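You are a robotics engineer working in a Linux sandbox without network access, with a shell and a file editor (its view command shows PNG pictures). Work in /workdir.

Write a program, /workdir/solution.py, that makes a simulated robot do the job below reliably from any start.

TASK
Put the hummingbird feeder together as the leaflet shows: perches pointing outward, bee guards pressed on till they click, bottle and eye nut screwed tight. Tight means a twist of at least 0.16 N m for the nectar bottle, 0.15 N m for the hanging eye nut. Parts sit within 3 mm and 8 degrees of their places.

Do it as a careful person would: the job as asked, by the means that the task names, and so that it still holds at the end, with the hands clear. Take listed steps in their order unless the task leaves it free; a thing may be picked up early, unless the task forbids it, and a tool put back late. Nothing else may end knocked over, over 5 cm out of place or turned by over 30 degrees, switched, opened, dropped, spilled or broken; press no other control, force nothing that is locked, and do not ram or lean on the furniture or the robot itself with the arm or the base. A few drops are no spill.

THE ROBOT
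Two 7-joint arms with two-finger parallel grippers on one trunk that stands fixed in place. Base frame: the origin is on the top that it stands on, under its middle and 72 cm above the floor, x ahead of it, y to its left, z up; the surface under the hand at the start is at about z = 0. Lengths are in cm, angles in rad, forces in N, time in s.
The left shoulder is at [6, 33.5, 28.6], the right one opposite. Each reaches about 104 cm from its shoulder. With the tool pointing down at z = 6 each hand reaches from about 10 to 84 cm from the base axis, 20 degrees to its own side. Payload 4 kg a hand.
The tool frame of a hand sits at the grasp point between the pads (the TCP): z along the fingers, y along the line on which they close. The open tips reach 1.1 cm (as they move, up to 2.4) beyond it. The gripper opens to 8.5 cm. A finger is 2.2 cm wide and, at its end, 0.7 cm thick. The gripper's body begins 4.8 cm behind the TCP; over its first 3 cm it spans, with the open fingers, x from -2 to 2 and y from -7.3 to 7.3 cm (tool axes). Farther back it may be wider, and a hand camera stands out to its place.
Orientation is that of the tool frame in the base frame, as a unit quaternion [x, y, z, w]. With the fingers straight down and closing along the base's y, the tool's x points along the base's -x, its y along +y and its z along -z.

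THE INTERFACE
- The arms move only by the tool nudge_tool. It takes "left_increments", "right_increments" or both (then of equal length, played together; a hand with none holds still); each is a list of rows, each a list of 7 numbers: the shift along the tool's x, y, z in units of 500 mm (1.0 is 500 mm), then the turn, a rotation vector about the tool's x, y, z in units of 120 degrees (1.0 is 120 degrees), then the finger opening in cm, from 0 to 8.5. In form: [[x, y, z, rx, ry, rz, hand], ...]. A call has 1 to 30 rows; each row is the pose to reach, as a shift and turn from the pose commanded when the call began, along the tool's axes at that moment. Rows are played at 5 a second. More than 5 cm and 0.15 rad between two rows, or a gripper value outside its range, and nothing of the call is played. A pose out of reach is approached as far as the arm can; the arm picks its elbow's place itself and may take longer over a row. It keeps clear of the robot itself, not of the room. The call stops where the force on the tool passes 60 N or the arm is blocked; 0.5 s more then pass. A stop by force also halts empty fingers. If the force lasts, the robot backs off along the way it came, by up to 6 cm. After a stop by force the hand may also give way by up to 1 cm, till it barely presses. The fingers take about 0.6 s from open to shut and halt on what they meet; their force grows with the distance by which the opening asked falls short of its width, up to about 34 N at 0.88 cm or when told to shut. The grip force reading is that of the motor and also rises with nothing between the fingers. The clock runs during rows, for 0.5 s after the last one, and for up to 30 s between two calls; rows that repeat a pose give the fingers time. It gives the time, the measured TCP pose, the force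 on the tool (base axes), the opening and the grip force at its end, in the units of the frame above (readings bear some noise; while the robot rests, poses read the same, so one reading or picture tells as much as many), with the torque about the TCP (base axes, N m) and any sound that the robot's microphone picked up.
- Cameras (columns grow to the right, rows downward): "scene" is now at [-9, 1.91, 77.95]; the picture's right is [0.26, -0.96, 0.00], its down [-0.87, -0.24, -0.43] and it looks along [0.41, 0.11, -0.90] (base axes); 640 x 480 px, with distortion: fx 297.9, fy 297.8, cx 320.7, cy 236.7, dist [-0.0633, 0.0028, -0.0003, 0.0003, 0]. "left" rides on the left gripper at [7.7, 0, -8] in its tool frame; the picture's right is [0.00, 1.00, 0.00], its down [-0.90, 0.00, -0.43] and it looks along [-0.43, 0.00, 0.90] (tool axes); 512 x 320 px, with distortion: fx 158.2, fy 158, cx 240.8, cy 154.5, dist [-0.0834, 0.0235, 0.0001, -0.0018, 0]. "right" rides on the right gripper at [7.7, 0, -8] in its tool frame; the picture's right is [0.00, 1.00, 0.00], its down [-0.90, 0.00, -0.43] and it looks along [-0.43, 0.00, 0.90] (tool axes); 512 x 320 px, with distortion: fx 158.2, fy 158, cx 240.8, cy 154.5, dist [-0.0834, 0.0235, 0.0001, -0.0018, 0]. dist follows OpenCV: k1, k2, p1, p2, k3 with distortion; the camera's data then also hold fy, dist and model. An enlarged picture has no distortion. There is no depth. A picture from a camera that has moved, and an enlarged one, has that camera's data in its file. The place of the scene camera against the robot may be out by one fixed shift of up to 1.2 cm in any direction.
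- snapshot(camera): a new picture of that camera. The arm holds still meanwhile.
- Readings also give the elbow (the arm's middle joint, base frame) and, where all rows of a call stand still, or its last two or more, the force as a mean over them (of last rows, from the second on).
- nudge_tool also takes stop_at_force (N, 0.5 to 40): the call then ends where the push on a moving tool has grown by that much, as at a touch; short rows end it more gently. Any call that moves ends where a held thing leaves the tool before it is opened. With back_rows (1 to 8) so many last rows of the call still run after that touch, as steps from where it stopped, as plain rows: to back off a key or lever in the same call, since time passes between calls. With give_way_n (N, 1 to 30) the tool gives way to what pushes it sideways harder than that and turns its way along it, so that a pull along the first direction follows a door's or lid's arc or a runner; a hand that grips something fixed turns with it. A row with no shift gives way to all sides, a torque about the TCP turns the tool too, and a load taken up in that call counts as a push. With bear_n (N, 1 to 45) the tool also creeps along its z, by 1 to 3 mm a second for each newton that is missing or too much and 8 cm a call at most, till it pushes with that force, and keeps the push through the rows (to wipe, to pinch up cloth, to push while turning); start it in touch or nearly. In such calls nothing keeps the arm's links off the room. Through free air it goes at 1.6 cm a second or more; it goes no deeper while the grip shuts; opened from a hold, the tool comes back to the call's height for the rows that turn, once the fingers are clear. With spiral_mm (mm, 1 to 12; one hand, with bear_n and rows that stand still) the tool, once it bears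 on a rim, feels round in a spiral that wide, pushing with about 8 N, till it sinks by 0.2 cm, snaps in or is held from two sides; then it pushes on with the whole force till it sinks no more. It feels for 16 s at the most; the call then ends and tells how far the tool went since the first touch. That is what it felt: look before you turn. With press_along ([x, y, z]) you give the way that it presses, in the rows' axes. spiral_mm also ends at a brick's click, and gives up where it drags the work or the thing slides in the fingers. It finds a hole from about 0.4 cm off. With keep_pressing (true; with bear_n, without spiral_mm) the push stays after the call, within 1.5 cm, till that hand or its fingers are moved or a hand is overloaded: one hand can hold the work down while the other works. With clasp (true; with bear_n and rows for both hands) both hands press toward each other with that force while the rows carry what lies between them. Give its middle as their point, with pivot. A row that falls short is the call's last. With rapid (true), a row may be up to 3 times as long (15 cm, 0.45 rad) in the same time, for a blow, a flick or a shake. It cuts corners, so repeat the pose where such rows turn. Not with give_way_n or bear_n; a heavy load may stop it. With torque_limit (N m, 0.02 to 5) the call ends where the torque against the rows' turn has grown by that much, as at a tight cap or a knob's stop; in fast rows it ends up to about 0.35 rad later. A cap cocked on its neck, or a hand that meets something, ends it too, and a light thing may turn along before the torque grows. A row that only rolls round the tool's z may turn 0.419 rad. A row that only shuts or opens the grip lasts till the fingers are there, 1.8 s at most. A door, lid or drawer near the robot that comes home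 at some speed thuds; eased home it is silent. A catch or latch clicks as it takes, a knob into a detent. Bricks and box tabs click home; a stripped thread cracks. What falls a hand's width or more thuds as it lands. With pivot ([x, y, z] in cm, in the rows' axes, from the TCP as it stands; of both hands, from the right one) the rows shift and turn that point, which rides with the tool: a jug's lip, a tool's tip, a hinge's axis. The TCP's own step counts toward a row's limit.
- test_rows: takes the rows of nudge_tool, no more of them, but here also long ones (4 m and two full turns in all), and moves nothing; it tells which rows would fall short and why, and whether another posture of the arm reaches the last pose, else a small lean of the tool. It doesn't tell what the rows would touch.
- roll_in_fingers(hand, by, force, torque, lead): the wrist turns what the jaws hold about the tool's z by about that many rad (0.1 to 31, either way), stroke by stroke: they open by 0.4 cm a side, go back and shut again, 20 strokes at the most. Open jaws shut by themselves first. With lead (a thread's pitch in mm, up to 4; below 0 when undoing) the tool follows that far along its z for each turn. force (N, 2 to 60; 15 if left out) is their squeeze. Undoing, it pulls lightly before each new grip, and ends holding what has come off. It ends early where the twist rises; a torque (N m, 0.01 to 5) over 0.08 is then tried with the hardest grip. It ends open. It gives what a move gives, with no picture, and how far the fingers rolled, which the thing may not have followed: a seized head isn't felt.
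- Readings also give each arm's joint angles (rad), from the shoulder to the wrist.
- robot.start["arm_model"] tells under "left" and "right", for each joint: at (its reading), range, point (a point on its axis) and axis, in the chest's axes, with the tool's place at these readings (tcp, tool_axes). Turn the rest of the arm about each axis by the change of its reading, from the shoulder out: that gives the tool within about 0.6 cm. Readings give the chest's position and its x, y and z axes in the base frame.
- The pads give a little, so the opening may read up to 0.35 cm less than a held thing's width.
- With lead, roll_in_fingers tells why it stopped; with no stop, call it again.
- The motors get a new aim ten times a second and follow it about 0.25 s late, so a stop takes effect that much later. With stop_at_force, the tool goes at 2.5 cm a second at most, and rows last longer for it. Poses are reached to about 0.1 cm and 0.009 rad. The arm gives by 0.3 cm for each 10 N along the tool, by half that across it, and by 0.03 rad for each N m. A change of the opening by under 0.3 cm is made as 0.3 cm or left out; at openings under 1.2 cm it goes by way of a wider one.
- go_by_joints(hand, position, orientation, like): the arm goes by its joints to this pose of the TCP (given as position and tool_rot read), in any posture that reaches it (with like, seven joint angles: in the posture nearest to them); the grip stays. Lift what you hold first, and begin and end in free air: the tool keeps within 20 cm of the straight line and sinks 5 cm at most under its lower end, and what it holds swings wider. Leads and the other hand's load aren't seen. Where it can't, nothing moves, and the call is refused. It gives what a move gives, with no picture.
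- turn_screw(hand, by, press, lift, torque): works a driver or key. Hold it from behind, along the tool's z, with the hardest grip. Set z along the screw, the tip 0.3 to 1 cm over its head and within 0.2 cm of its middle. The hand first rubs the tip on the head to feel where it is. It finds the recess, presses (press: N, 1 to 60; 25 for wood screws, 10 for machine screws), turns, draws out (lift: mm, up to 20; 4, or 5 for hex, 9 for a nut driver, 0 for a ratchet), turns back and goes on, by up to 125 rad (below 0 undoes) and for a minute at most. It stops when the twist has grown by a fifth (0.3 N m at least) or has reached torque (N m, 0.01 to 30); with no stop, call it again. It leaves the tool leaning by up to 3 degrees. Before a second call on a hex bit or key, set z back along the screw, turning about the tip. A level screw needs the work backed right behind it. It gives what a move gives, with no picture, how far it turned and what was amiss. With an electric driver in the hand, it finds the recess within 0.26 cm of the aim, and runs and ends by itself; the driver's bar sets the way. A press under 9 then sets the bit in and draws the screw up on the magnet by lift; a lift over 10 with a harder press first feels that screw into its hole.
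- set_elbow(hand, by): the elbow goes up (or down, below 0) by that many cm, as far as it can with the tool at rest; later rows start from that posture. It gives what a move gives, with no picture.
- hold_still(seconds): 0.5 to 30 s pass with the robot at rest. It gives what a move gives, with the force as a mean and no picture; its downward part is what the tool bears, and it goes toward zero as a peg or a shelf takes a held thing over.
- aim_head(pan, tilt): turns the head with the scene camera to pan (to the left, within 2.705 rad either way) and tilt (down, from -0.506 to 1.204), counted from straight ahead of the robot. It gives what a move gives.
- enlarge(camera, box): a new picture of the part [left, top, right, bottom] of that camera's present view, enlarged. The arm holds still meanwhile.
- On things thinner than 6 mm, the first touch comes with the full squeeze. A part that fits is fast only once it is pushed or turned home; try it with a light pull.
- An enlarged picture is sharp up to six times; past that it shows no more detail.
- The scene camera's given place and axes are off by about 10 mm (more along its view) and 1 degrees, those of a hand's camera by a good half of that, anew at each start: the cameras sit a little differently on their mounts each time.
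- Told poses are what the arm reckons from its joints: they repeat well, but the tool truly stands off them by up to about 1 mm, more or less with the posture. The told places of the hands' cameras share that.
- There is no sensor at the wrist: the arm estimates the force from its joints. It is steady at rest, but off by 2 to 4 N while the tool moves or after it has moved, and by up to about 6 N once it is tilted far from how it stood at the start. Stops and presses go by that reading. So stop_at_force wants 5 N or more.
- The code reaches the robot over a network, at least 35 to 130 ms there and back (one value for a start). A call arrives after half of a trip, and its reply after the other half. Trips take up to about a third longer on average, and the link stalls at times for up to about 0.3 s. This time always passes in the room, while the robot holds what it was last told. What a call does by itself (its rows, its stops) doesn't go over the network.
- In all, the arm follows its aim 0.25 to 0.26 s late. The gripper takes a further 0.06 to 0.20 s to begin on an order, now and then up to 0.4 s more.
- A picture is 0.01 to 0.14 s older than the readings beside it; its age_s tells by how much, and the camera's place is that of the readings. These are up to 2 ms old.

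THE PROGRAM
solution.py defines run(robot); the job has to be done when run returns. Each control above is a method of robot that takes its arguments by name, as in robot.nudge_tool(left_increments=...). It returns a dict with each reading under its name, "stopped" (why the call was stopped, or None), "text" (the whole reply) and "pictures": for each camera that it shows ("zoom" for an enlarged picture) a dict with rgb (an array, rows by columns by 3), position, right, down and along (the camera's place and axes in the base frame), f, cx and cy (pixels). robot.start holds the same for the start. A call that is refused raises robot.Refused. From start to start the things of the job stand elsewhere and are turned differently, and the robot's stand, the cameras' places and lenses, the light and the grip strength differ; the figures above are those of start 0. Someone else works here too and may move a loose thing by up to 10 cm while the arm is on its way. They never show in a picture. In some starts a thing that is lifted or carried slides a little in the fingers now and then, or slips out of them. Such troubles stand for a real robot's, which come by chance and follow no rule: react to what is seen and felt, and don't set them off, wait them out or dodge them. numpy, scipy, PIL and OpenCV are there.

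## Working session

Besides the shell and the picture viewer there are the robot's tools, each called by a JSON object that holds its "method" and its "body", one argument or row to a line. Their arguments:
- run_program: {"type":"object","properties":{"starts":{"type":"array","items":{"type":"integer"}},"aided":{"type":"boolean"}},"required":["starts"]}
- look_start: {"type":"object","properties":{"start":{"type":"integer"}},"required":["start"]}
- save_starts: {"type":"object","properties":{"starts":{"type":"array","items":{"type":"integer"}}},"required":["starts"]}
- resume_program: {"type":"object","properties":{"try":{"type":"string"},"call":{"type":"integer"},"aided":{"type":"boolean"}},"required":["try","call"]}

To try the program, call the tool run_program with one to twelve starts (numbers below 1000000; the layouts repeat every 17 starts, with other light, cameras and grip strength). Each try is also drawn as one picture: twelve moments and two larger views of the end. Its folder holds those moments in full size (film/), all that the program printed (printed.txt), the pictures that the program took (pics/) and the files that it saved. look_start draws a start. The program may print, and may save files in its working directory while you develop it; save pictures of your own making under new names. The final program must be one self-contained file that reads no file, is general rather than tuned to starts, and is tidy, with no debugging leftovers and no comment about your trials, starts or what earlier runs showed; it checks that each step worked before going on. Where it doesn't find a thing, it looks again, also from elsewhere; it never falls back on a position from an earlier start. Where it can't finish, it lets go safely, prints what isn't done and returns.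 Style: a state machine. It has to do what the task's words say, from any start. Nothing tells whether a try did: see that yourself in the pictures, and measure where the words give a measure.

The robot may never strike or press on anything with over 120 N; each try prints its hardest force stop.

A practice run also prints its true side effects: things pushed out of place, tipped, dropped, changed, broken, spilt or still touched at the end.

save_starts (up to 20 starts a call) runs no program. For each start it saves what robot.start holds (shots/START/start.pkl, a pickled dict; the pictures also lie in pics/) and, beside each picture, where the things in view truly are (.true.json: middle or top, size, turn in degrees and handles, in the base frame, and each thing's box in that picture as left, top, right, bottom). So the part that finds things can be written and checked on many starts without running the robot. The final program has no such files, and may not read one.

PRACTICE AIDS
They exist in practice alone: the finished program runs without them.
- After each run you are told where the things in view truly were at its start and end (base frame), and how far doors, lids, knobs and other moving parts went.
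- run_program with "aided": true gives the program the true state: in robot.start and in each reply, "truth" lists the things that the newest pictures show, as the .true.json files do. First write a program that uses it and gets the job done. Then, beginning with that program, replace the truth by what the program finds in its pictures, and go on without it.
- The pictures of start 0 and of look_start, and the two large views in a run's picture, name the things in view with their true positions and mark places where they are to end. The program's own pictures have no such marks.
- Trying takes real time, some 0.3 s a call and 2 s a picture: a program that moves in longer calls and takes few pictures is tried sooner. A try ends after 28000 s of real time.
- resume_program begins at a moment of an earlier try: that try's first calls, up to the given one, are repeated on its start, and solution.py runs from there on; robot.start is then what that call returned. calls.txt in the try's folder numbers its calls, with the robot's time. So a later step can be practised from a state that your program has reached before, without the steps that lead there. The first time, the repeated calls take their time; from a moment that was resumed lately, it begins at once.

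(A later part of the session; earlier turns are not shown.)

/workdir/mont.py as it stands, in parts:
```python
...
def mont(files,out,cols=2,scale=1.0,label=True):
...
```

{"method": "run_program", "body": {
  "starts": [102,104,118,106,108,112,117,120,135,111,114,109]
}}

```text
start 102: the program ran to its end; ended at 1717 s after 884 calls; force stops 0; side effects: none; picture: runs/022_start102/film.png
truly, at the start (base frame, cm): feeder basin middle [28.5, 16.4, 2.0], turned -90.0 degrees; basin cover middle [40.5, 36.0, 0.7], turned 55.0 degrees; feeder flower middle [22.9, -20.4, 0.5], turned 104.0 degrees; feeder perch middle [27.3, 65.2, 0.7], turned -171.0 degrees; feeder flower middle [28.4, -3.7, 0.5], turned 117.0 degrees; feeder perch middle [25.6, 31.6, 1.2], turned 154.0 degrees; feeder flower middle [27.9, 2.9, 0.5], turned -122.0 degrees; feeder perch middle [40.7, 50.5, 0.7], turned -23.0 degrees; feeder flower middle [18.6, -12.7, 0.5], turned -122.0 degrees; feeder perch middle [31.9, 40.6, 0.7], turned -117.0 degrees; feeder flower middle [48.1, -24.6, 0.5], turned 75.0 degrees; feeder perch middle [14.0, 32.9, 0.7], turned 151.0 degrees; ant moat middle [43.2, 9.5, 1.1], turned 62.0 degrees; bee guard middle [13.0, 20.1, 0.8], turned -147.0 degrees; bee guard middle [7.2, -12.5, 0.8], turned 1.0 degrees; bee guard middle [15.5, 12.9, 0.8], turned 177.0 degrees
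truly, at the end (base frame, cm): feeder basin middle [28.4, 16.8, 2.0], turned -101.0 degrees; basin cover middle [28.5, 17.4, 2.7], turned 43.0 degrees; feeder flower middle [24.0, 16.9, 2.9], turned -11.0 degrees; feeder perch middle [26.7, 7.9, 1.8], turned -101.0 degrees; feeder flower middle [27.5, 13.0, 2.9], turned 132.0 degrees; feeder perch middle [24.4, 26.3, 1.8], turned 112.0 degrees; feeder flower middle [32.5, 15.1, 2.9], turned -154.0 degrees; feeder perch middle [37.0, 12.8, 1.8], turned -29.0 degrees; feeder flower middle [31.7, 20.6, 2.9], turned -154.0 degrees; feeder perch middle [18.9, 16.2, 1.8], turned -173.0 degrees; feeder flower middle [26.4, 21.8, 2.9], turned 132.0 degrees; feeder perch middle [35.6, 24.1, 1.8], turned 43.0 degrees; ant moat middle [28.5, 17.4, 16.3], turned 63.0 degrees; bee guard middle [26.5, 21.7, 4.2], turned -154.0 degrees; bee guard middle [32.6, 15.2, 4.2], turned -29.0 degrees; bee guard middle [27.6, 12.8, 4.2], turned 169.0 degrees
The bottle is tight: it holds 0.38 N m.
The eye nut is tight: it holds 0.36 N m.

start 104: the program ran to its end; ended at 1708 s after 892 calls; force stops 0; side effects: none; picture: runs/022_start104/film.png
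truly, at the start (base frame, cm): feeder basin middle [36.6, 19.7, 2.0], turned -82.0 degrees; basin cover middle [36.2, 49.1, 0.7], turned 73.0 degrees; feeder flower middle [16.6, 25.8, 0.5], turned -23.0 degrees; feeder perch middle [39.9, 54.1, 0.8], turned -142.0 degrees; feeder flower middle [42.7, -10.3, 0.5], turned 84.0 degrees; feeder perch middle [13.1, 17.6, 0.7], turned -169.0 degrees; feeder flower middle [18.1, 0.4, 0.5], turned 148.0 degrees; feeder perch middle [32.1, 44.0, 1.1], turned -46.0 degrees; feeder flower middle [48.4, -16.8, 0.5], turned 31.0 degrees; feeder perch middle [30.5, 37.2, 0.7], turned 79.0 degrees; feeder flower middle [24.2, -22.9, 0.5], turned 149.0 degrees; feeder perch middle [19.7, 67.5, 0.7], turned 8.0 degrees; ant moat middle [16.2, -20.1, 1.1], turned 7.0 degrees; bee guard middle [12.9, 4.8, 0.8], turned 82.0 degrees; bee guard middle [24.2, 0.4, 0.8], turned 9.0 degrees; bee guard middle [38.8, 7.7, 0.8], turned 37.0 degrees
truly, at the end (base frame, cm): feeder basin middle [36.0, 19.6, 2.0], turned -104.0 degrees; basin cover middle [36.1, 20.2, 2.7], turned 40.0 degrees; feeder flower middle [31.7, 19.8, 2.9], turned -14.0 degrees; feeder perch middle [26.5, 19.6, 1.8], turned -176.0 degrees; feeder flower middle [35.1, 15.8, 2.9], turned 56.0 degrees; feeder perch middle [32.6, 29.2, 1.8], turned 112.0 degrees; feeder flower middle [39.7, 23.3, 2.9], turned 126.0 degrees; feeder perch middle [44.4, 15.0, 1.8], turned -32.0 degrees; feeder flower middle [34.6, 24.5, 2.9], turned -15.0 degrees; feeder perch middle [43.7, 26.4, 1.8], turned 40.0 degrees; feeder flower middle [40.3, 17.8, 2.9], turned 58.0 degrees; feeder perch middle [33.8, 10.8, 1.8], turned -105.0 degrees; ant moat middle [36.2, 20.2, 16.3],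 turned 6.0 degrees; bee guard middle [34.5, 24.6, 4.2], turned 66.0 degrees; bee guard middle [35.0, 15.7, 4.2], turned -15.0 degrees; bee guard middle [40.2, 17.7, 4.2], turned 12.0 degrees
The bottle is tight: it holds 0.37 N m.
The eye nut is tight: it holds 0.34 N m.

start 118: the program ran to its end; ended at 2464 s after 1229 calls; force stops 0; side effects: none; picture: runs/022_start118/film.png
truly, at the start (base frame, cm): feeder basin middle [63.9, -2.5, 2.0], turned -79.0 degrees; basin cover middle [83.9, -1.7, 0.7], turned -5.0 degrees; feeder flower middle [35.1, -14.9, 0.5], turned -81.0 degrees; feeder perch middle [71.2, 21.9, 0.7], turned 179.0 degrees; feeder flower middle [31.8, -20.9, 0.5], turned -116.0 degrees; feeder perch middle [60.7, 17.2, 0.7], turned -95.0 degrees; feeder flower middle [35.9, -3.8, 0.5], turned -92.0 degrees; feeder perch middle [90.3, -2.3, 0.7], turned -2.0 degrees; feeder flower middle [18.0, 11.7, 0.5], turned -74.0 degrees; feeder perch middle [54.5, 23.0, 0.7], turned 89.0 degrees; feeder flower middle [34.2, 22.5, 0.5], turned -31.0 degrees; feeder perch middle [86.7, 5.4, 1.3], turned 169.0 degrees; ant moat middle [38.9, 9.3, 1.1], turned 12.0 degrees; bee guard middle [5.8, 11.3, 0.8], turned -26.0 degrees; bee guard middle [17.6, 29.8, 0.8], turned -109.0 degrees; bee guard middle [42.5, 3.3, 0.8], turned 15.0 degrees
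truly, at the end (base frame, cm): feeder basin middle [65.2, -2.3, 2.0], turned -91.0 degrees; basin cover middle [65.2, -1.6, 2.7], turned -19.0 degrees; feeder flower middle [69.7, -3.3, 2.9], turned -73.0 degrees; feeder perch middle [65.0, -11.3, 1.8], turned -91.0 degrees; feeder flower middle [60.5, -3.0, 2.9], turned -145.0 degrees; feeder perch middle [55.9, -4.4, 1.8], turned -163.0 degrees; feeder flower middle [67.9, 2.1, 2.9], turned -146.0 degrees; feeder perch middle [71.1, 6.1, 1.8], turned 53.0 degrees; feeder flower middle [62.6, 2.1, 2.9], turned -73.0 degrees; feeder perch middle [59.7, 6.4, 1.8], turned 125.0 degrees; feeder flower middle [65.2, -6.4, 2.9], turned -74.0 degrees; feeder perch middle [74.4, -4.8, 1.8], turned -19.0 degrees; ant moat middle [65.2, -1.6, 16.3], turned 55.0 degrees; bee guard middle [62.6, 2.2, 4.2], turned -55.0 degrees; bee guard middle [68.1, 2.1, 4.2], turned -127.0 degrees; bee guard middle [65.1, -6.3, 4.2], turned -2.0 degrees
Trouble: the left arm was stopped on its way: stopped (left hand): the held thing left the tool; the commanded pose is now the measured one
Trouble: the right arm was stopped on its way: stopped (right hand): the held thing left the tool; the commanded pose is now the measured one
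Trouble: the left arm was stopped on its way: stopped (left hand): the held thing left the tool; the commanded pose is now the measured one
The bottle is tight: it holds 0.49 N m.
The eye nut is tight: it holds 0.45 N m.

start 106: the program ran to its end; ended at 1885 s after 964 calls; force stops 0; side effects: none; picture: runs/022_start106/film.png
truly, at the start (base frame, cm): feeder basin middle [53.3, -5.6, 2.0], turned 11.0 degrees; basin cover middle [85.9, -6.9, 0.7], turned 85.0 degrees; feeder flower middle [40.8, 17.4, 0.5], turned 4.0 degrees; feeder perch middle [80.9, 16.8, 1.1], turned 15.0 degrees; feeder flower middle [46.8, 10.5, 0.5], turned -44.0 degrees; feeder perch middle [83.7, -1.0, 0.8], turned -112.0 degrees; feeder flower middle [24.7, 29.6, 0.5], turned 171.0 degrees; feeder perch middle [48.9, 21.0, 0.7], turned 65.0 degrees; feeder flower middle [33.9, 6.7, 0.5], turned 3.0 degrees; feeder perch middle [83.3, 20.9, 0.7], turned -19.0 degrees; feeder flower middle [17.0, 22.5, 0.5], turned -117.0 degrees; feeder perch middle [99.2, 7.5, 0.7], turned 11.0 degrees; ant moat middle [26.0, 19.5, 1.1], turned 17.0 degrees; bee guard middle [16.5, -9.0, 0.8], turned -145.0 degrees; bee guard middle [3.7, 13.6, 0.8], turned -48.0 degrees; bee guard middle [54.1, 11.8, 0.8], turned 98.0 degrees
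truly, at the end (base frame, cm): feeder basin middle [56.5, -4.8, 2.0], turned 5.0 degrees; basin cover middle [55.8, -4.9, 2.7], turned 76.0 degrees; feeder flower middle [57.8, -9.1, 2.9], turned 22.0 degrees; feeder perch middle [48.5, -11.2, 1.8], turned -143.0 degrees; feeder flower middle [57.0, -0.4, 2.9], turned -51.0 degrees; feeder perch middle [59.6, -13.8, 1.8], turned -71.0 degrees; feeder flower middle [52.2, -7.8, 2.9], turned 93.0 degrees; feeder perch middle [58.0, 4.5, 1.8], turned 75.0 degrees; feeder flower middle [52.0, -2.5, 2.9], turned 21.0 degrees; feeder perch middle [65.5, -4.1, 1.8], turned 2.0 degrees; feeder perch middle [47.5, 0.1, 1.8], turned 149.0 degrees; ant moat middle [55.8, -4.9, 16.3], turned -8.0 degrees; bee guard middle [56.9, -0.3, 4.2], turned -149.0 degrees; bee guard middle [51.8, -2.5, 4.2], turned -62.0 degrees; bee guard middle [60.5, -4.5, 4.2], turned 101.0 degrees; bee guard middle [57.7, -9.2, 4.2], turned -67.0 degrees
The bottle is tight: it holds 0.47 N m.
The eye nut is tight: it holds 0.49 N m.

start 108: the program ran to its end; ended at 2015 s after 999 calls; force stops 0; side effects: none; picture: runs/022_start108/film.png
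truly, at the start (base frame, cm): feeder basin middle [28.4, 18.5, 2.0], turned -91.0 degrees; basin cover middle [37.7, 55.6, 0.7], turned 90.0 degrees; feeder flower middle [23.2, -24.0, 0.5], turned -67.0 degrees; feeder perch middle [29.3, 37.4, 1.1], turned 71.0 degrees; feeder flower middle [14.5, 26.5, 0.5], turned -160.0 degrees; feeder perch middle [17.3, 14.9, 0.7], turned -23.0 degrees; feeder flower middle [36.3, 1.7, 0.5], turned -164.0 degrees; feeder flower middle [28.4, -34.0, 0.5], turned 162.0 degrees; feeder perch middle [36.9, 40.0, 0.7], turned 123.0 degrees; feeder flower middle [48.8, -14.2, 0.5], turned -73.0 degrees; feeder perch middle [21.2, 51.0, 1.6], turned -40.0 degrees; ant moat middle [42.4, 18.4, 1.1], turned -145.0 degrees; bee guard middle [30.9, 29.5, 0.8], turned 167.0 degrees; bee guard middle [31.8, 6.7, 0.8], turned 170.0 degrees; bee guard middle [16.6, -19.7, 0.8], turned -48.0 degrees; bee guard middle [21.8, -3.9, 0.8], turned -163.0 degrees
truly, at the end (base frame, cm): feeder basin middle [28.1, 18.8, 2.0], turned -91.0 degrees; basin cover middle [28.0, 19.5, 2.7], turned 53.0 degrees; feeder flower middle [32.4, 18.1, 2.9], turned 143.0 degrees; feeder perch middle [55.1, 17.1, 1.4], turned -99.0 degrees; feeder flower middle [23.5, 18.2, 2.9], turned 144.0 degrees; feeder perch middle [37.3, 16.4, 1.8], turned -16.0 degrees; feeder flower middle [27.9, 14.7, 2.9], turned -141.0 degrees; feeder perch middle [22.5, 27.4, 1.8], turned 125.0 degrees; feeder flower middle [25.5, 23.1, 2.9], turned -72.0 degrees; feeder perch middle [33.9, 27.2, 1.8], turned 53.0 degrees; feeder flower middle [30.8, 23.1, 2.9], turned -144.0 degrees; feeder perch middle [28.1, 9.7, 1.8], turned -91.0 degrees; ant moat middle [42.4, 18.4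, 1.1], turned -145.0 degrees; bee guard middle [25.4, 23.3, 4.2], turned 170.0 degrees; bee guard middle [32.6, 17.9, 4.2], turned 162.0 degrees; bee guard middle [30.9, 23.2, 4.2], turned -36.0 degrees
Trouble: the left arm was stopped on its way: stopped (left hand): the held thing left the tool; the commanded pose is now the measured one
Trouble: the right arm was stopped on its way: stopped (right hand): the held thing left the tool; the commanded pose is now the measured one
Not done: perch, bottle, ant moat, eye nut

start 112: the program ran to its end; ended at 1850 s after 955 calls; force stops 0; side effects: none; picture: runs/022_start112/film.png
truly, at the start (base frame, cm): feeder basin middle [29.4, -24.9, 2.0], turned 2.0 degrees; basin cover middle [39.7, 10.2, 0.7], turned 126.0 degrees; feeder flower middle [11.9, -15.7, 0.5], turned 163.0 degrees; feeder perch middle [31.3, -10.8, 0.7], turned 172.0 degrees; feeder flower middle [44.4, -36.5, 0.5], turned 3.0 degrees; feeder perch middle [22.9, 29.8, 0.7], turned 48.0 degrees; feeder flower middle [11.7, -42.1, 0.5], turned 91.0 degrees; feeder perch middle [27.6, 23.0, 0.7], turned -143.0 degrees; feeder flower middle [51.4, -37.5, 0.5], turned 37.0 degrees; feeder perch middle [14.3, -8.8, 0.7], turned -59.0 degrees; feeder flower middle [46.2, -56.8, 0.5], turned 93.0 degrees; feeder perch middle [41.3, -5.8, 0.7], turned -132.0 degrees; ant moat middle [9.3, -54.3, 1.1], turned -119.0 degrees; bee guard middle [36.8, -67.7, 0.8], turned 59.0 degrees; bee guard middle [13.1, -66.7, 0.8], turned 46.0 degrees; bee guard middle [30.1, -64.5, 0.8], turned -113.0 degrees
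truly, at the end (base frame, cm): feeder basin middle [29.5, -27.8, 2.0], turned -39.0 degrees; basin cover middle [29.0, -27.4, 2.7], turned 105.0 degrees; feeder flower middle [27.8, -22.7, 2.9], turned 121.0 degrees; feeder perch middle [26.6, -18.0, 1.8], turned 105.0 degrees; feeder flower middle [32.8, -30.5, 2.9], turned -20.0 degrees; feeder perch middle [37.2, -22.2, 1.8], turned 33.0 degrees; feeder flower middle [24.4, -27.0, 2.9], turned 50.0 degrees; feeder perch middle [25.4, -36.4, 1.8], turned -111.0 degrees; feeder flower middle [33.1, -24.9, 2.9], turned -20.0 degrees; feeder flower middle [27.3, -32.0, 2.9], turned -94.0 degrees; feeder perch middle [19.3, -26.8, 1.8], turned 177.0 degrees; ant moat middle [29.0, -27.4, 16.3], turned -129.0 degrees; bee guard middle [27.8, -22.8, 4.2], turned 13.0 degrees; bee guard middle [24.3, -27.1, 4.2], turned -3.0 degrees; bee guard middle [33.0, -24.9, 4.2], turned -147.0 degrees; bee guard middle [32.7, -30.4, 4.2], turned 141.0 degrees
Trouble: the right arm was stopped on its way: stopped (right hand): the held thing left the tool; the commanded pose is now the measured one
The bottle is tight: it holds 0.58 N m.
The eye nut is tight: it holds 0.36 N m.

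start 117: the program ran to its end; ended at 1744 s after 943 calls; force stops 0; side effects: none; picture: runs/022_start117/film.png
truly, at the start (base frame, cm): feeder basin middle [20.2, 8.1, 2.0], turned 92.0 degrees; basin cover middle [42.0, 40.2, 0.7], turned -83.0 degrees; feeder flower middle [35.6, -11.9, 0.5], turned 164.0 degrees; feeder perch middle [44.7, 18.7, 0.7], turned -116.0 degrees; feeder flower middle [49.2, -28.9, 0.5], turned -146.0 degrees; feeder perch middle [37.2, 44.4, 0.7], turned 157.0 degrees; feeder flower middle [6.5, -24.9, 0.5], turned -28.0 degrees; feeder perch middle [28.9, 32.5, 0.7], turned -172.0 degrees; feeder flower middle [41.4, -31.4, 0.5], turned 48.0 degrees; feeder perch middle [17.5, 46.5, 1.1], turned 55.0 degrees; feeder flower middle [39.7, -38.9, 0.5], turned -174.0 degrees; ant moat middle [38.3, 24.5, 1.1], turned -85.0 degrees; bee guard middle [44.4, 12.8, 0.8], turned -2.0 degrees; bee guard middle [42.2, 3.6, 0.8], turned -176.0 degrees; bee guard middle [32.0, -2.2, 0.8], turned -18.0 degrees; bee guard middle [13.9, -8.2, 0.8], turned -163.0 degrees
truly, at the end (base frame, cm): feeder basin middle [20.9, 8.0, 2.0], turned 50.0 degrees; basin cover middle [20.5, 7.6, 2.7], turned -94.0 degrees; feeder flower middle [20.0, 3.0, 2.9], turned 140.0 degrees; feeder perch middle [11.0, 5.2, 1.8], turned -166.0 degrees; feeder flower middle [15.8, 6.5, 2.9], turned 139.0 degrees; feeder perch middle [29.5, 3.8, 1.8], turned -22.0 degrees; feeder flower middle [24.9, 5.6, 2.9], turned -76.0 degrees; feeder perch middle [15.4, 15.8, 1.8], turned 122.0 degrees; feeder flower middle [18.2, 11.5, 2.9], turned -4.0 degrees; feeder perch middle [19.8, -2.2, 1.8], turned -94.0 degrees; feeder flower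 middle [23.4, 11.3, 2.9], turned 139.0 degrees; feeder perch middle [26.8, 14.9, 1.8], turned 50.0 degrees; ant moat middle [20.5, 7.5, 16.3], turned -96.0 degrees; bee guard middle [20.1, 2.8, 4.2], turned -50.0 degrees; bee guard middle [23.5, 11.1, 4.2], turned 139.0 degrees; bee guard middle [18.0, 11.5, 4.2], turned -57.0 degrees
Trouble: the left arm was stopped on its way: stopped (left hand): the held thing left the tool; the commanded pose is now the measured one
The bottle is tight: it holds 0.54 N m.
The eye nut is tight: it holds 0.29 N m.

start 120: the program ran to its end; ended at 2002 s after 1032 calls; force stops 0; side effects: none; picture: runs/022_start120/film.png
truly, at the start (base frame, cm): feeder basin middle [29.0, 16.6, 2.0], turned -89.0 degrees; basin cover middle [38.5, 36.4, 0.7], turned 161.0 degrees; feeder flower middle [20.8, -36.3, 0.5], turned -106.0 degrees; feeder perch middle [32.9, 50.7, 0.7], turned 99.0 degrees; feeder flower middle [10.9, -13.3, 0.5], turned -49.0 degrees; feeder perch middle [14.2, 32.2, 0.7], turned 147.0 degrees; feeder flower middle [58.3, 0.6, 0.5], turned 148.0 degrees; feeder perch middle [47.9, 27.0, 0.7], turned 21.0 degrees; feeder flower middle [43.4, -26.2, 0.5], turned -180.0 degrees; feeder perch middle [36.9, 28.7, 0.9], turned -69.0 degrees; feeder flower middle [17.1, -21.7, 0.5], turned -30.0 degrees; feeder perch middle [29.3, 37.4, 0.7], turned 77.0 degrees; ant moat middle [45.1, 5.5, 1.1], turned 88.0 degrees; bee guard middle [8.3, 3.7, 0.8], turned 172.0 degrees; bee guard middle [34.4, -4.0, 0.8], turned 62.0 degrees; bee guard middle [28.7, -20.3, 0.8], turned -73.0 degrees
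truly, at the end (base frame, cm): feeder basin middle [30.0, 17.2, 2.0], turned -101.0 degrees; basin cover middle [30.1, 17.7, 2.7], turned 115.0 degrees; feeder flower middle [25.3, 17.2, 2.9], turned -156.0 degrees; feeder perch middle [20.5, 16.7, 1.8], turned -173.0 degrees; feeder flower middle [29.4, 13.1, 2.9], turned -8.0 degrees; feeder perch middle [26.1, 26.6, 1.8], turned 115.0 degrees; feeder flower middle [34.2, 15.6, 2.9], turned 131.0 degrees; feeder perch middle [37.3, 24.4, 1.8], turned 43.0 degrees; feeder flower middle [28.2, 21.9, 2.9], turned -84.0 degrees; feeder perch middle [28.2, 8.3, 1.8], turned -101.0 degrees; feeder flower middle [33.6, 20.8, 2.9], turned -84.0 degrees; feeder perch middle [38.6, 13.1, 1.8], turned -29.0 degrees; ant moat middle [30.2, 17.8, 16.3], turned 93.0 degrees; bee guard middle [28.2, 22.1, 4.2], turned 160.0 degrees; bee guard middle [29.2, 13.2, 4.2], turned 33.0 degrees; bee guard middle [25.5, 17.3, 4.2], turned -84.0 degrees
The bottle is tight: it holds 0.65 N m.
The eye nut is tight: it holds 0.51 N m.

start 135: the program ran to its end; ended at 2485 s after 1199 calls; force stops 0; side effects: none; picture: runs/022_start135/film.png
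truly, at the start (base frame, cm): feeder basin middle [63.9, -2.5, 2.0], turned -79.0 degrees; basin cover middle [83.9, -1.7, 0.7], turned -5.0 degrees; feeder flower middle [35.1, -14.9, 0.5], turned -81.0 degrees; feeder perch middle [71.2, 21.9, 0.7], turned 179.0 degrees; feeder flower middle [31.8, -20.9, 0.5], turned -116.0 degrees; feeder perch middle [60.7, 17.2, 0.7], turned -95.0 degrees; feeder flower middle [35.9, -3.8, 0.5], turned -92.0 degrees; feeder perch middle [90.3, -2.2, 0.7], turned -2.0 degrees; feeder flower middle [18.0, 11.7, 0.5], turned -74.0 degrees; feeder perch middle [54.5, 23.0, 0.7], turned 89.0 degrees; feeder flower middle [34.2, 22.5, 0.5], turned -31.0 degrees; feeder perch middle [86.7, 5.5, 1.3], turned 169.0 degrees; ant moat middle [38.9, 9.3, 1.1], turned 12.0 degrees; bee guard middle [5.8, 11.3, 0.8], turned -26.0 degrees; bee guard middle [17.6, 29.8, 0.8], turned -109.0 degrees; bee guard middle [42.5, 3.3, 0.8], turned 15.0 degrees
truly, at the end (base frame, cm): feeder basin middle [64.2, -2.6, 2.0], turned -95.0 degrees; basin cover middle [64.2, -2.0, 2.7], turned -23.0 degrees; feeder flower middle [61.8, 1.9, 2.9], turned -75.0 degrees; feeder perch middle [59.2, 6.3, 1.8], turned 121.0 degrees; feeder flower middle [67.2, 1.5, 2.9], turned -148.0 degrees; feeder perch middle [54.8, -4.2, 1.8], turned -167.0 degrees; feeder flower middle [63.9, -6.8, 2.9], turned -77.0 degrees; feeder perch middle [73.2, -5.8, 1.8], turned -23.0 degrees; feeder flower middle [68.4, -3.9, 2.9], turned -149.0 degrees; feeder perch middle [70.6, 5.4, 1.8], turned 49.0 degrees; feeder flower middle [59.8, -3.1, 2.9], turned -5.0 degrees; feeder perch middle [63.4, -11.7, 1.8], turned -95.0 degrees; ant moat middle [64.2, -2.1, 16.3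], turned -39.0 degrees; bee guard middle [67.3, 1.5, 4.2], turned -42.0 degrees; bee guard middle [61.8, 2.0, 4.2], turned -59.0 degrees; bee guard middle [63.8, -6.7, 4.2], turned -2.0 degrees
Trouble: no hand can stand over the feeder
Trouble: the fingers did not get to the bee guard
The bottle is tight: it holds 0.35 N m.
The eye nut is tight: it holds 0.46 N m.

start 111: the program ran to its end; ended at 1956 s after 1006 calls; force stops 0; side effects: none; picture: runs/022_start111/film.png
truly, at the start (base frame, cm): feeder basin middle [51.6, 4.7, 2.0], turned -10.0 degrees; basin cover middle [71.6, -3.1, 0.7], turned 101.0 degrees; feeder flower middle [15.5, 11.9, 0.5], turned -56.0 degrees; feeder perch middle [77.0, 16.4, 0.7], turned -153.0 degrees; feeder flower middle [5.6, 18.1, 0.5], turned 106.0 degrees; feeder perch middle [44.7, 23.9, 0.7], turned 149.0 degrees; feeder flower middle [20.8, -18.5, 0.5], turned -47.0 degrees; feeder perch middle [86.9, 1.4, 0.7], turned 126.0 degrees; feeder flower middle [32.7, 4.0, 0.5], turned -83.0 degrees; feeder perch middle [87.9, 23.5, 1.9], turned -168.0 degrees; feeder flower middle [37.3, 12.2, 0.5], turned 73.0 degrees; feeder perch middle [103.8, 14.8, 0.7], turned 50.0 degrees; ant moat middle [38.4, 23.8, 1.1], turned -109.0 degrees; bee guard middle [28.1, -1.9, 0.8], turned -95.0 degrees; bee guard middle [49.1, -11.4, 0.8], turned -99.0 degrees; bee guard middle [28.0, 12.3, 0.8], turned 74.0 degrees
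truly, at the end (base frame, cm): feeder basin middle [53.9, 3.5, 2.0], turned -53.0 degrees; basin cover middle [53.5, 4.0, 2.7], turned 92.0 degrees; feeder flower middle [53.3, 8.6, 2.9], turned -108.0 degrees; feeder perch middle [44.2, 6.8, 1.8], turned 163.0 degrees; feeder perch middle [62.7, 7.2, 1.8], turned 19.0 degrees; feeder flower middle [50.8, 0.0, 2.9], turned -106.0 degrees; feeder perch middle [53.3, 13.7, 1.8], turned 91.0 degrees; feeder flower middle [56.3, 0.2, 2.9], turned -108.0 degrees; feeder perch middle [47.9, -3.9, 1.8], turned -125.0 degrees; feeder flower middle [49.1, 5.5, 2.9], turned 38.0 degrees; feeder perch middle [59.4, -3.7, 1.8], turned -53.0 degrees; ant moat middle [53.5, 4.1, 16.3], turned -130.0 degrees; bee guard middle [53.4, 8.7, 4.2], turned -133.0 degrees; bee guard middle [56.4, 0.3, 4.2], turned -143.0 degrees; bee guard middle [49.0, 5.4, 4.2], turned 28.0 degrees; bee guard middle [50.8, 0.2, 4.2], turned -125.0 degrees
Trouble: the grip on the flower is not as planned
Trouble: the left arm was stopped on its way: stopped (left hand): the held thing left the tool; the commanded pose is now the measured one
The bottle is tight: it holds 0.43 N m.
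Trouble: the eye nut slipped out of the fingers
The eye nut is tight: it holds 0.36 N m.

start 114: the program ran to its end; ended at 1737 s after 901 calls; force stops 0; side effects: none; picture: runs/022_start114/film.png
truly, at the start (base frame, cm): feeder basin middle [51.4, 6.5, 2.0], turned 180.0 degrees; basin cover middle [88.1, -2.7, 0.7], turned -90.0 degrees; feeder flower middle [35.1, 0.3, 0.5], turned 12.0 degrees; feeder perch middle [74.1, 7.1, 0.7], turned 104.0 degrees; feeder flower middle [23.0, -7.8, 0.5], turned -162.0 degrees; feeder perch middle [70.2, -5.3, 0.7], turned 23.0 degrees; feeder flower middle [34.0, -11.7, 0.5], turned -141.0 degrees; feeder perch middle [58.2, 22.3, 0.7], turned 32.0 degrees; feeder flower middle [36.4, 8.0, 0.5], turned -127.0 degrees; feeder perch middle [92.3, -4.3, 1.1], turned -113.0 degrees; feeder flower middle [15.8, 7.0, 0.5], turned 65.0 degrees; feeder perch middle [66.6, 2.4, 0.7], turned 142.0 degrees; ant moat middle [45.8, 24.9, 1.1], turned 114.0 degrees; bee guard middle [53.7, -10.7, 0.8], turned -117.0 degrees; bee guard middle [33.7, 15.8, 0.8], turned 19.0 degrees; bee guard middle [13.1, -16.5, 0.8], turned 158.0 degrees
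truly, at the end (base frame, cm): feeder basin middle [53.0, 8.3, 2.0], turned 147.0 degrees; basin cover middle [53.5, 8.0, 2.7], turned -69.0 degrees; feeder flower middle [55.3, 3.5, 2.9], turned -53.0 degrees; feeder perch middle [45.4, 13.3, 1.8], turned 147.0 degrees; feeder flower middle [54.5, 12.6, 2.9], turned 166.0 degrees; feeder perch middle [56.9, -1.1, 1.8], turned -69.0 degrees; feeder flower middle [58.0, 8.3, 2.9], turned 163.0 degrees; feeder perch middle [63.2, 8.4, 1.8], turned 3.0 degrees; feeder flower middle [49.4, 10.4, 2.9], turned -124.0 degrees; feeder perch middle [45.9, 1.9, 1.8], turned -141.0 degrees; feeder flower middle [49.9, 4.9, 2.9], turned -51.0 degrees; feeder perch middle [56.1, 17.3, 1.8], turned 75.0 degrees; ant moat middle [53.5, 8.0, 16.3], turned 106.0 degrees; bee guard middle [54.8, 12.5, 4.2], turned -145.0 degrees; bee guard middle [49.9, 5.0, 4.2], turned -6.0 degrees; bee guard middle [55.2, 3.6, 4.2], turned -161.0 degrees
Trouble: the bee guard has moved in the fingers
The bottle is tight: it holds 0.43 N m.
The eye nut is tight: it holds 0.29 N m.

start 109: the program ran to its end; ended at 1934 s after 954 calls; force stops 0; side effects: none; picture: runs/022_start109/film.png
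truly, at the start (base frame, cm): feeder basin middle [34.9, 21.5, 2.0], turned 143.0 degrees; basin cover middle [59.1, 30.3, 0.7], turned 78.0 degrees; feeder flower middle [28.6, 37.4, 0.5], turned -81.0 degrees; feeder perch middle [52.8, 60.0, 0.7], turned -157.0 degrees; feeder flower middle [14.1, 7.1, 0.5], turned -19.0 degrees; feeder perch middle [35.2, 48.2, 0.7], turned 125.0 degrees; feeder flower middle [34.3, -3.1, 0.5], turned -173.0 degrees; feeder perch middle [59.7, 45.8, 0.7], turned -93.0 degrees; feeder flower middle [24.5, 29.6, 0.5], turned -54.0 degrees; feeder perch middle [66.7, 30.0, 0.9], turned -36.0 degrees; feeder flower middle [-15.2, 2.0, 0.5], turned -111.0 degrees; feeder perch middle [57.3, 30.9, 1.5], turned 47.0 degrees; ant moat middle [0.0, 22.2, 1.1], turned 179.0 degrees; bee guard middle [10.5, 22.0, 0.8], turned -137.0 degrees; bee guard middle [46.4, 15.3, 0.8], turned 166.0 degrees; bee guard middle [2.8, 10.8, 0.8], turned 28.0 degrees
truly, at the end (base frame, cm): feeder basin middle [36.5, 22.3, 2.0], turned 96.0 degrees; basin cover middle [36.5, 21.6, 2.7], turned 24.0 degrees; feeder flower middle [40.8, 23.4, 2.9], turned -102.0 degrees; feeder perch middle [35.6, 31.4, 1.8], turned 96.0 degrees; feeder flower middle [32.0, 22.6, 2.9], turned -30.0 degrees; feeder perch middle [45.4, 25.6, 1.8], turned 24.0 degrees; feeder flower middle [36.0, 26.5, 2.9], turned 115.0 degrees; feeder perch middle [27.0, 23.8, 1.8], turned 168.0 degrees; feeder flower middle [34.1, 17.4, 2.9], turned -102.0 degrees; feeder perch middle [31.6, 13.3, 1.8], turned -120.0 degrees; feeder flower middle [39.5, 18.2, 2.9], turned -175.0 degrees; feeder perch middle [43.0, 14.4, 1.8], turned -48.0 degrees; ant moat middle [36.5, 21.7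, 16.3], turned 160.0 degrees; bee guard middle [39.6, 18.2, 4.2], turned 177.0 degrees; bee guard middle [31.9, 22.7, 4.2], turned 122.0 degrees; bee guard middle [36.1, 26.4, 4.2], turned -40.0 degrees
The bottle is tight: it holds 0.59 N m.
The eye nut is tight: it holds 0.54 N m.
```

```bash
cd /workdir && cmp solution.py tmp/final_022.py && echo same; ls -d runs/022_* ; cat mont.py | head -40; wc -l solution.py
```

```text
same
runs/022_start102
runs/022_start104
runs/022_start106
runs/022_start108
runs/022_start109
runs/022_start111
runs/022_start112
runs/022_start114
runs/022_start117
runs/022_start118
runs/022_start120
runs/022_start135
import sys,cv2,numpy as np
def mont(files,out,cols=2,scale=1.0,label=True):
    ims=[]
    for f in files:
        im=cv2.imread(f) if isinstance(f,str) else f
        if scale!=1: im=cv2.resize(im,None,fx=scale,fy=scale,interpolation=cv2.INTER_AREA if scale<1 else cv2.INTER_CUBIC)
        if label and isinstance(f,str): cv2.putText(im,f.split('/')[-1][:-4],(2,12),0,0.4,(0,255,255),1)
        ims.append(im)
    h=max(i.shape[0] for i in ims); w=max(i.shape[1] for i in ims)
    rows=(len(ims)+cols-1)//cols
    M=np.zeros((rows*h,cols*w,3),np.uint8)
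    for k,i in enumerate(ims): M[k//cols*h:k//cols*h+i.shape[0],k%cols*w:k%cols*w+i.shape[1]]=i
    cv2.imwrite(out,M)
if __name__=='__main__':
    mont(sys.argv[4:],sys.argv[1],int(sys.argv[2]),float(sys.argv[3]))
3020 solution.py
```

```bash
cd /workdir && cat runs/022_start108/printed.txt | cut -c1-220 | tail -70; ls runs/022_start108/film | head -20
```

```text
Trouble: the left arm was stopped on its way: stopped (left hand): the held thing left the tool; the commanded pose is now the measured one
Trouble: the right arm was stopped on its way: stopped (right hand): the held thing left the tool; the commanded pose is now the measured one
Not done: perch, bottle, ant moat, eye nut
00_0s.png
01_57s.png
02_133s.png
03_210s.png
04_335s.png
05_461s.png
06_718s.png
07_987s.png
08_1227s.png
09_1445s.png
10_1801s.png
11_2015s.png
```

View /workdir/runs/022_start108/film.png

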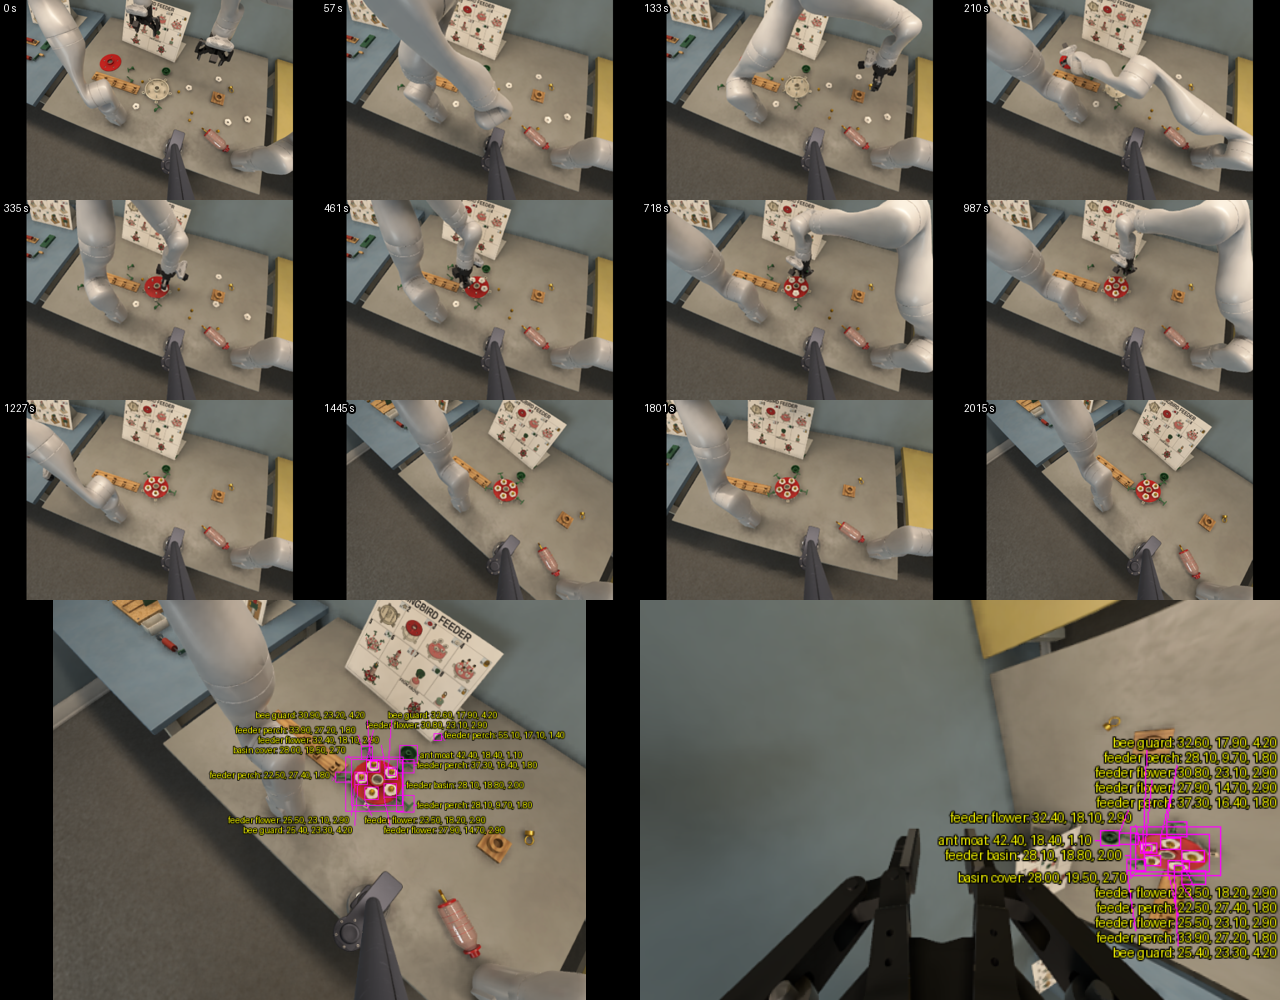

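```bash
cd /workdir && python - <<'E'
import glob
from mont import mont
import cv2
fs=[]
for s in [102,104,118,106,108,112,117,120,135,111,114,109]:
    f=sorted(glob.glob(f'runs/022_start{s}/film/*.png'))[-1]
    im=cv2.imread(f); print(s,f,im.shape)
    cv2.putText(im,str(s),(5,30),0,1,(0,255,255),2)
    fs.append(im)
mont(fs,'tmp/a.png',cols=4,scale=0.75)
E
ls runs/022_start108 | head; tail -n 60 runs/022_start108/calls.txt | cut -c1-170
```

```text
102 runs/022_start102/film/11_1717s.png (400, 640, 3)
104 runs/022_start104/film/11_1708s.png (400, 640, 3)
118 runs/022_start118/film/11_2464s.png (400, 640, 3)
106 runs/022_start106/film/11_1885s.png (400, 640, 3)
108 runs/022_start108/film/11_2015s.png (400, 640, 3)
112 runs/022_start112/film/11_1850s.png (400, 640, 3)
117 runs/022_start117/film/11_1744s.png (400, 640, 3)
120 runs/022_start120/film/11_2002s.png (400, 640, 3)
135 runs/022_start135/film/11_2485s.png (400, 640, 3)
111 runs/022_start111/film/11_1956s.png (400, 640, 3)
114 runs/022_start114/film/11_1737s.png (400, 640, 3)
109 runs/022_start109/film/11_1934s.png (400, 640, 3)
calls.txt
film
film.png
pics
printed.txt
solution.py
940 1884.6 s enlarge
941 1888.3 s go_by_joints
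942 1891.5 s go_by_joints
943 1894.5 s go_by_joints
944 1895.5 s hold_still
945 1895.6 s enlarge
946 1899.2 s go_by_joints
947 1902.4 s go_by_joints
948 1903.8 s aim_head
949 1903.8 s enlarge
950 1903.9 s enlarge
951 1904.0 s enlarge
952 1904.0 s enlarge
953 1904.1 s enlarge
954 1904.2 s enlarge
955 1904.2 s enlarge
956 1904.3 s enlarge
957 1904.3 s enlarge
958 1910.8 s go_by_joints
959 1913.1 s go_by_joints
960 1914.1 s hold_still
961 1914.2 s enlarge
962 1917.3 s go_by_joints
963 1920.3 s go_by_joints
964 1924.8 s go_by_joints
965 1925.8 s hold_still
966 1925.9 s enlarge
967 1931.4 s go_by_joints
968 1932.5 s hold_still
969 1932.5 s enlarge
970 1933.7 s enlarge
971 1942.6 s go_by_joints
972 1943.7 s hold_still
973 1943.8 s enlarge
974 1947.7 s go_by_joints
975 1950.0 s go_by_joints
976 1957.0 s go_by_joints
977 1958.1 s hold_still
978 1958.1 s enlarge
979 1964.7 s go_by_joints
980 1965.7 s hold_still
981 1965.7 s enlarge
982 1975.3 s go_by_joints
983 1976.3 s hold_still
984 1976.4 s enlarge
985 1980.9 s go_by_joints
986 1983.4 s go_by_joints
987 1986.4 s go_by_joints
988 1988.8 s go_by_joints
989 1989.9 s hold_still
990 1989.9 s enlarge
991 1991.1 s enlarge
992 1995.6 s go_by_joints
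993 1998.1 s go_by_joints
994 2003.4 s go_by_joints
995 2008.3 s go_by_joints
996 2009.3 s hold_still
997 2009.4 s enlarge
998 2012.8 s go_by_joints
999 2015.0 s go_by_joints
```

View /workdir/tmp/a.png

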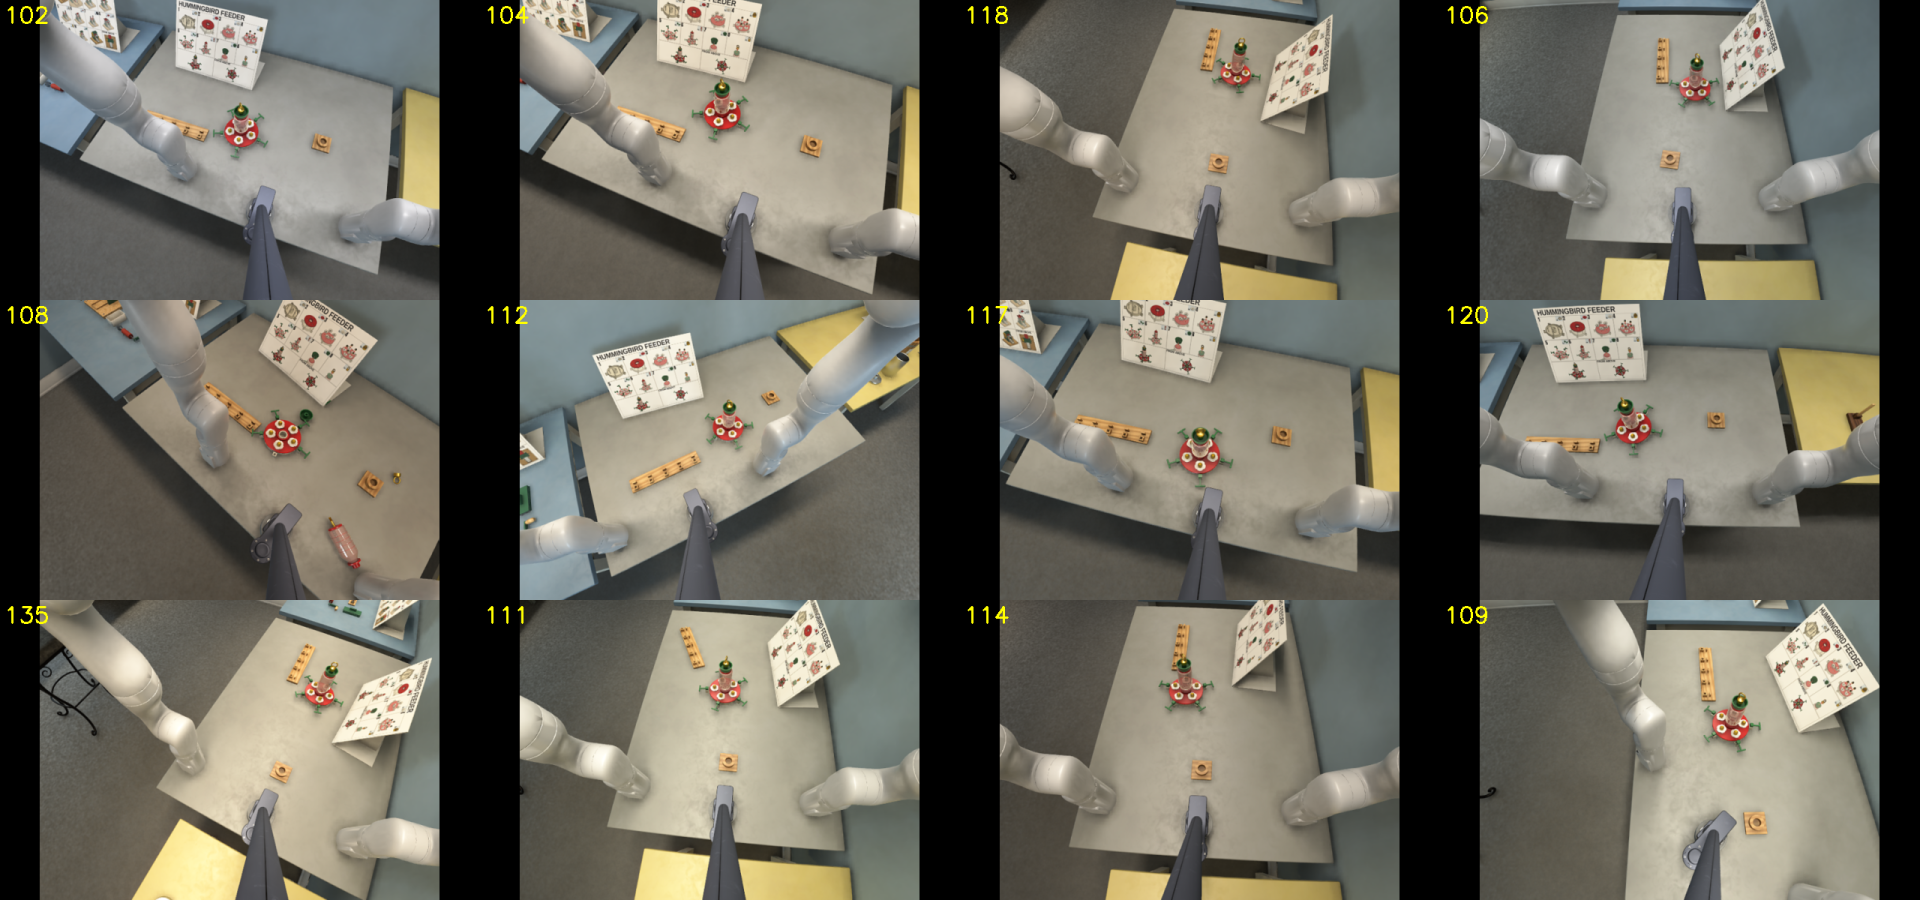

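```bash
cd /workdir && for s in 102 104 118 106 108 112 117 120 135 111 114 109; do echo "== $s"; cut -c1-200 runs/022_start$s/printed.txt; done; grep -n -i -E "start [0-9]|trial|earlier run|debug|TODO|truth|open\(|imwrite" solution.py | head
```

```text
== 102
The bottle is tight: it holds 0.38 N m.
The eye nut is tight: it holds 0.36 N m.
== 104
The bottle is tight: it holds 0.37 N m.
The eye nut is tight: it holds 0.34 N m.
== 118
Trouble: the left arm was stopped on its way: stopped (left hand): the held thing left the tool; the commanded pose is now the measured one
Trouble: the right arm was stopped on its way: stopped (right hand): the held thing left the tool; the commanded pose is now the measured one
Trouble: the left arm was stopped on its way: stopped (left hand): the held thing left the tool; the commanded pose is now the measured one
The bottle is tight: it holds 0.49 N m.
The eye nut is tight: it holds 0.45 N m.
== 106
The bottle is tight: it holds 0.47 N m.
The eye nut is tight: it holds 0.49 N m.
== 108
Trouble: the left arm was stopped on its way: stopped (left hand): the held thing left the tool; the commanded pose is now the measured one
Trouble: the right arm was stopped on its way: stopped (right hand): the held thing left the tool; the commanded pose is now the measured one
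Not done: perch, bottle, ant moat, eye nut
== 112
Trouble: the right arm was stopped on its way: stopped (right hand): the held thing left the tool; the commanded pose is now the measured one
The bottle is tight: it holds 0.58 N m.
The eye nut is tight: it holds 0.36 N m.
== 117
Trouble: the left arm was stopped on its way: stopped (left hand): the held thing left the tool; the commanded pose is now the measured one
The bottle is tight: it holds 0.54 N m.
The eye nut is tight: it holds 0.29 N m.
== 120
The bottle is tight: it holds 0.65 N m.
The eye nut is tight: it holds 0.51 N m.
== 135
Trouble: no hand can stand over the feeder
Trouble: the fingers did not get to the bee guard
The bottle is tight: it holds 0.35 N m.
The eye nut is tight: it holds 0.46 N m.
== 111
Trouble: the grip on the flower is not as planned
Trouble: the left arm was stopped on its way: stopped (left hand): the held thing left the tool; the commanded pose is now the measured one
The bottle is tight: it holds 0.43 N m.
Trouble: the eye nut slipped out of the fingers
The eye nut is tight: it holds 0.36 N m.
== 114
Trouble: the bee guard has moved in the fingers
The bottle is tight: it holds 0.43 N m.
The eye nut is tight: it holds 0.29 N m.
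== 109
The bottle is tight: it holds 0.59 N m.
The eye nut is tight: it holds 0.54 N m.
1162:    found, trials = find_basin(view, grid(basin.middle, 6, 0.4)), []
1166:        trials.append(Thing(BASIN, shift(depth * unit(found.middle - view.pose[:3, 3])) @ found.pose))
1167:        fit([trials[-1].expect(FREE)], [view], (5, 3, 2, 1.2))
1168:        if trials[-1].score > 0.7:
1170:    return BASIN.twin_near(max(trials, key=lambda trial: trial.score).pose, basin.pose)
1508:            trial = Thing(load.kind, tool @ turn_about(Y * swivel, Z * (tip_reach(self.width) - 0.4)) @ self.hold)
1509:            trial.expect(HELD, tool[:3, :3])
1510:            slide(view, trial, 0.8, others, level=False)
1511:            if swivel or norm(trial.pose[:3, 3] - load.pose[:3, 3]) > 0.25:
1512:                trial.expect(LOOSE, tool[:3, :3])
```

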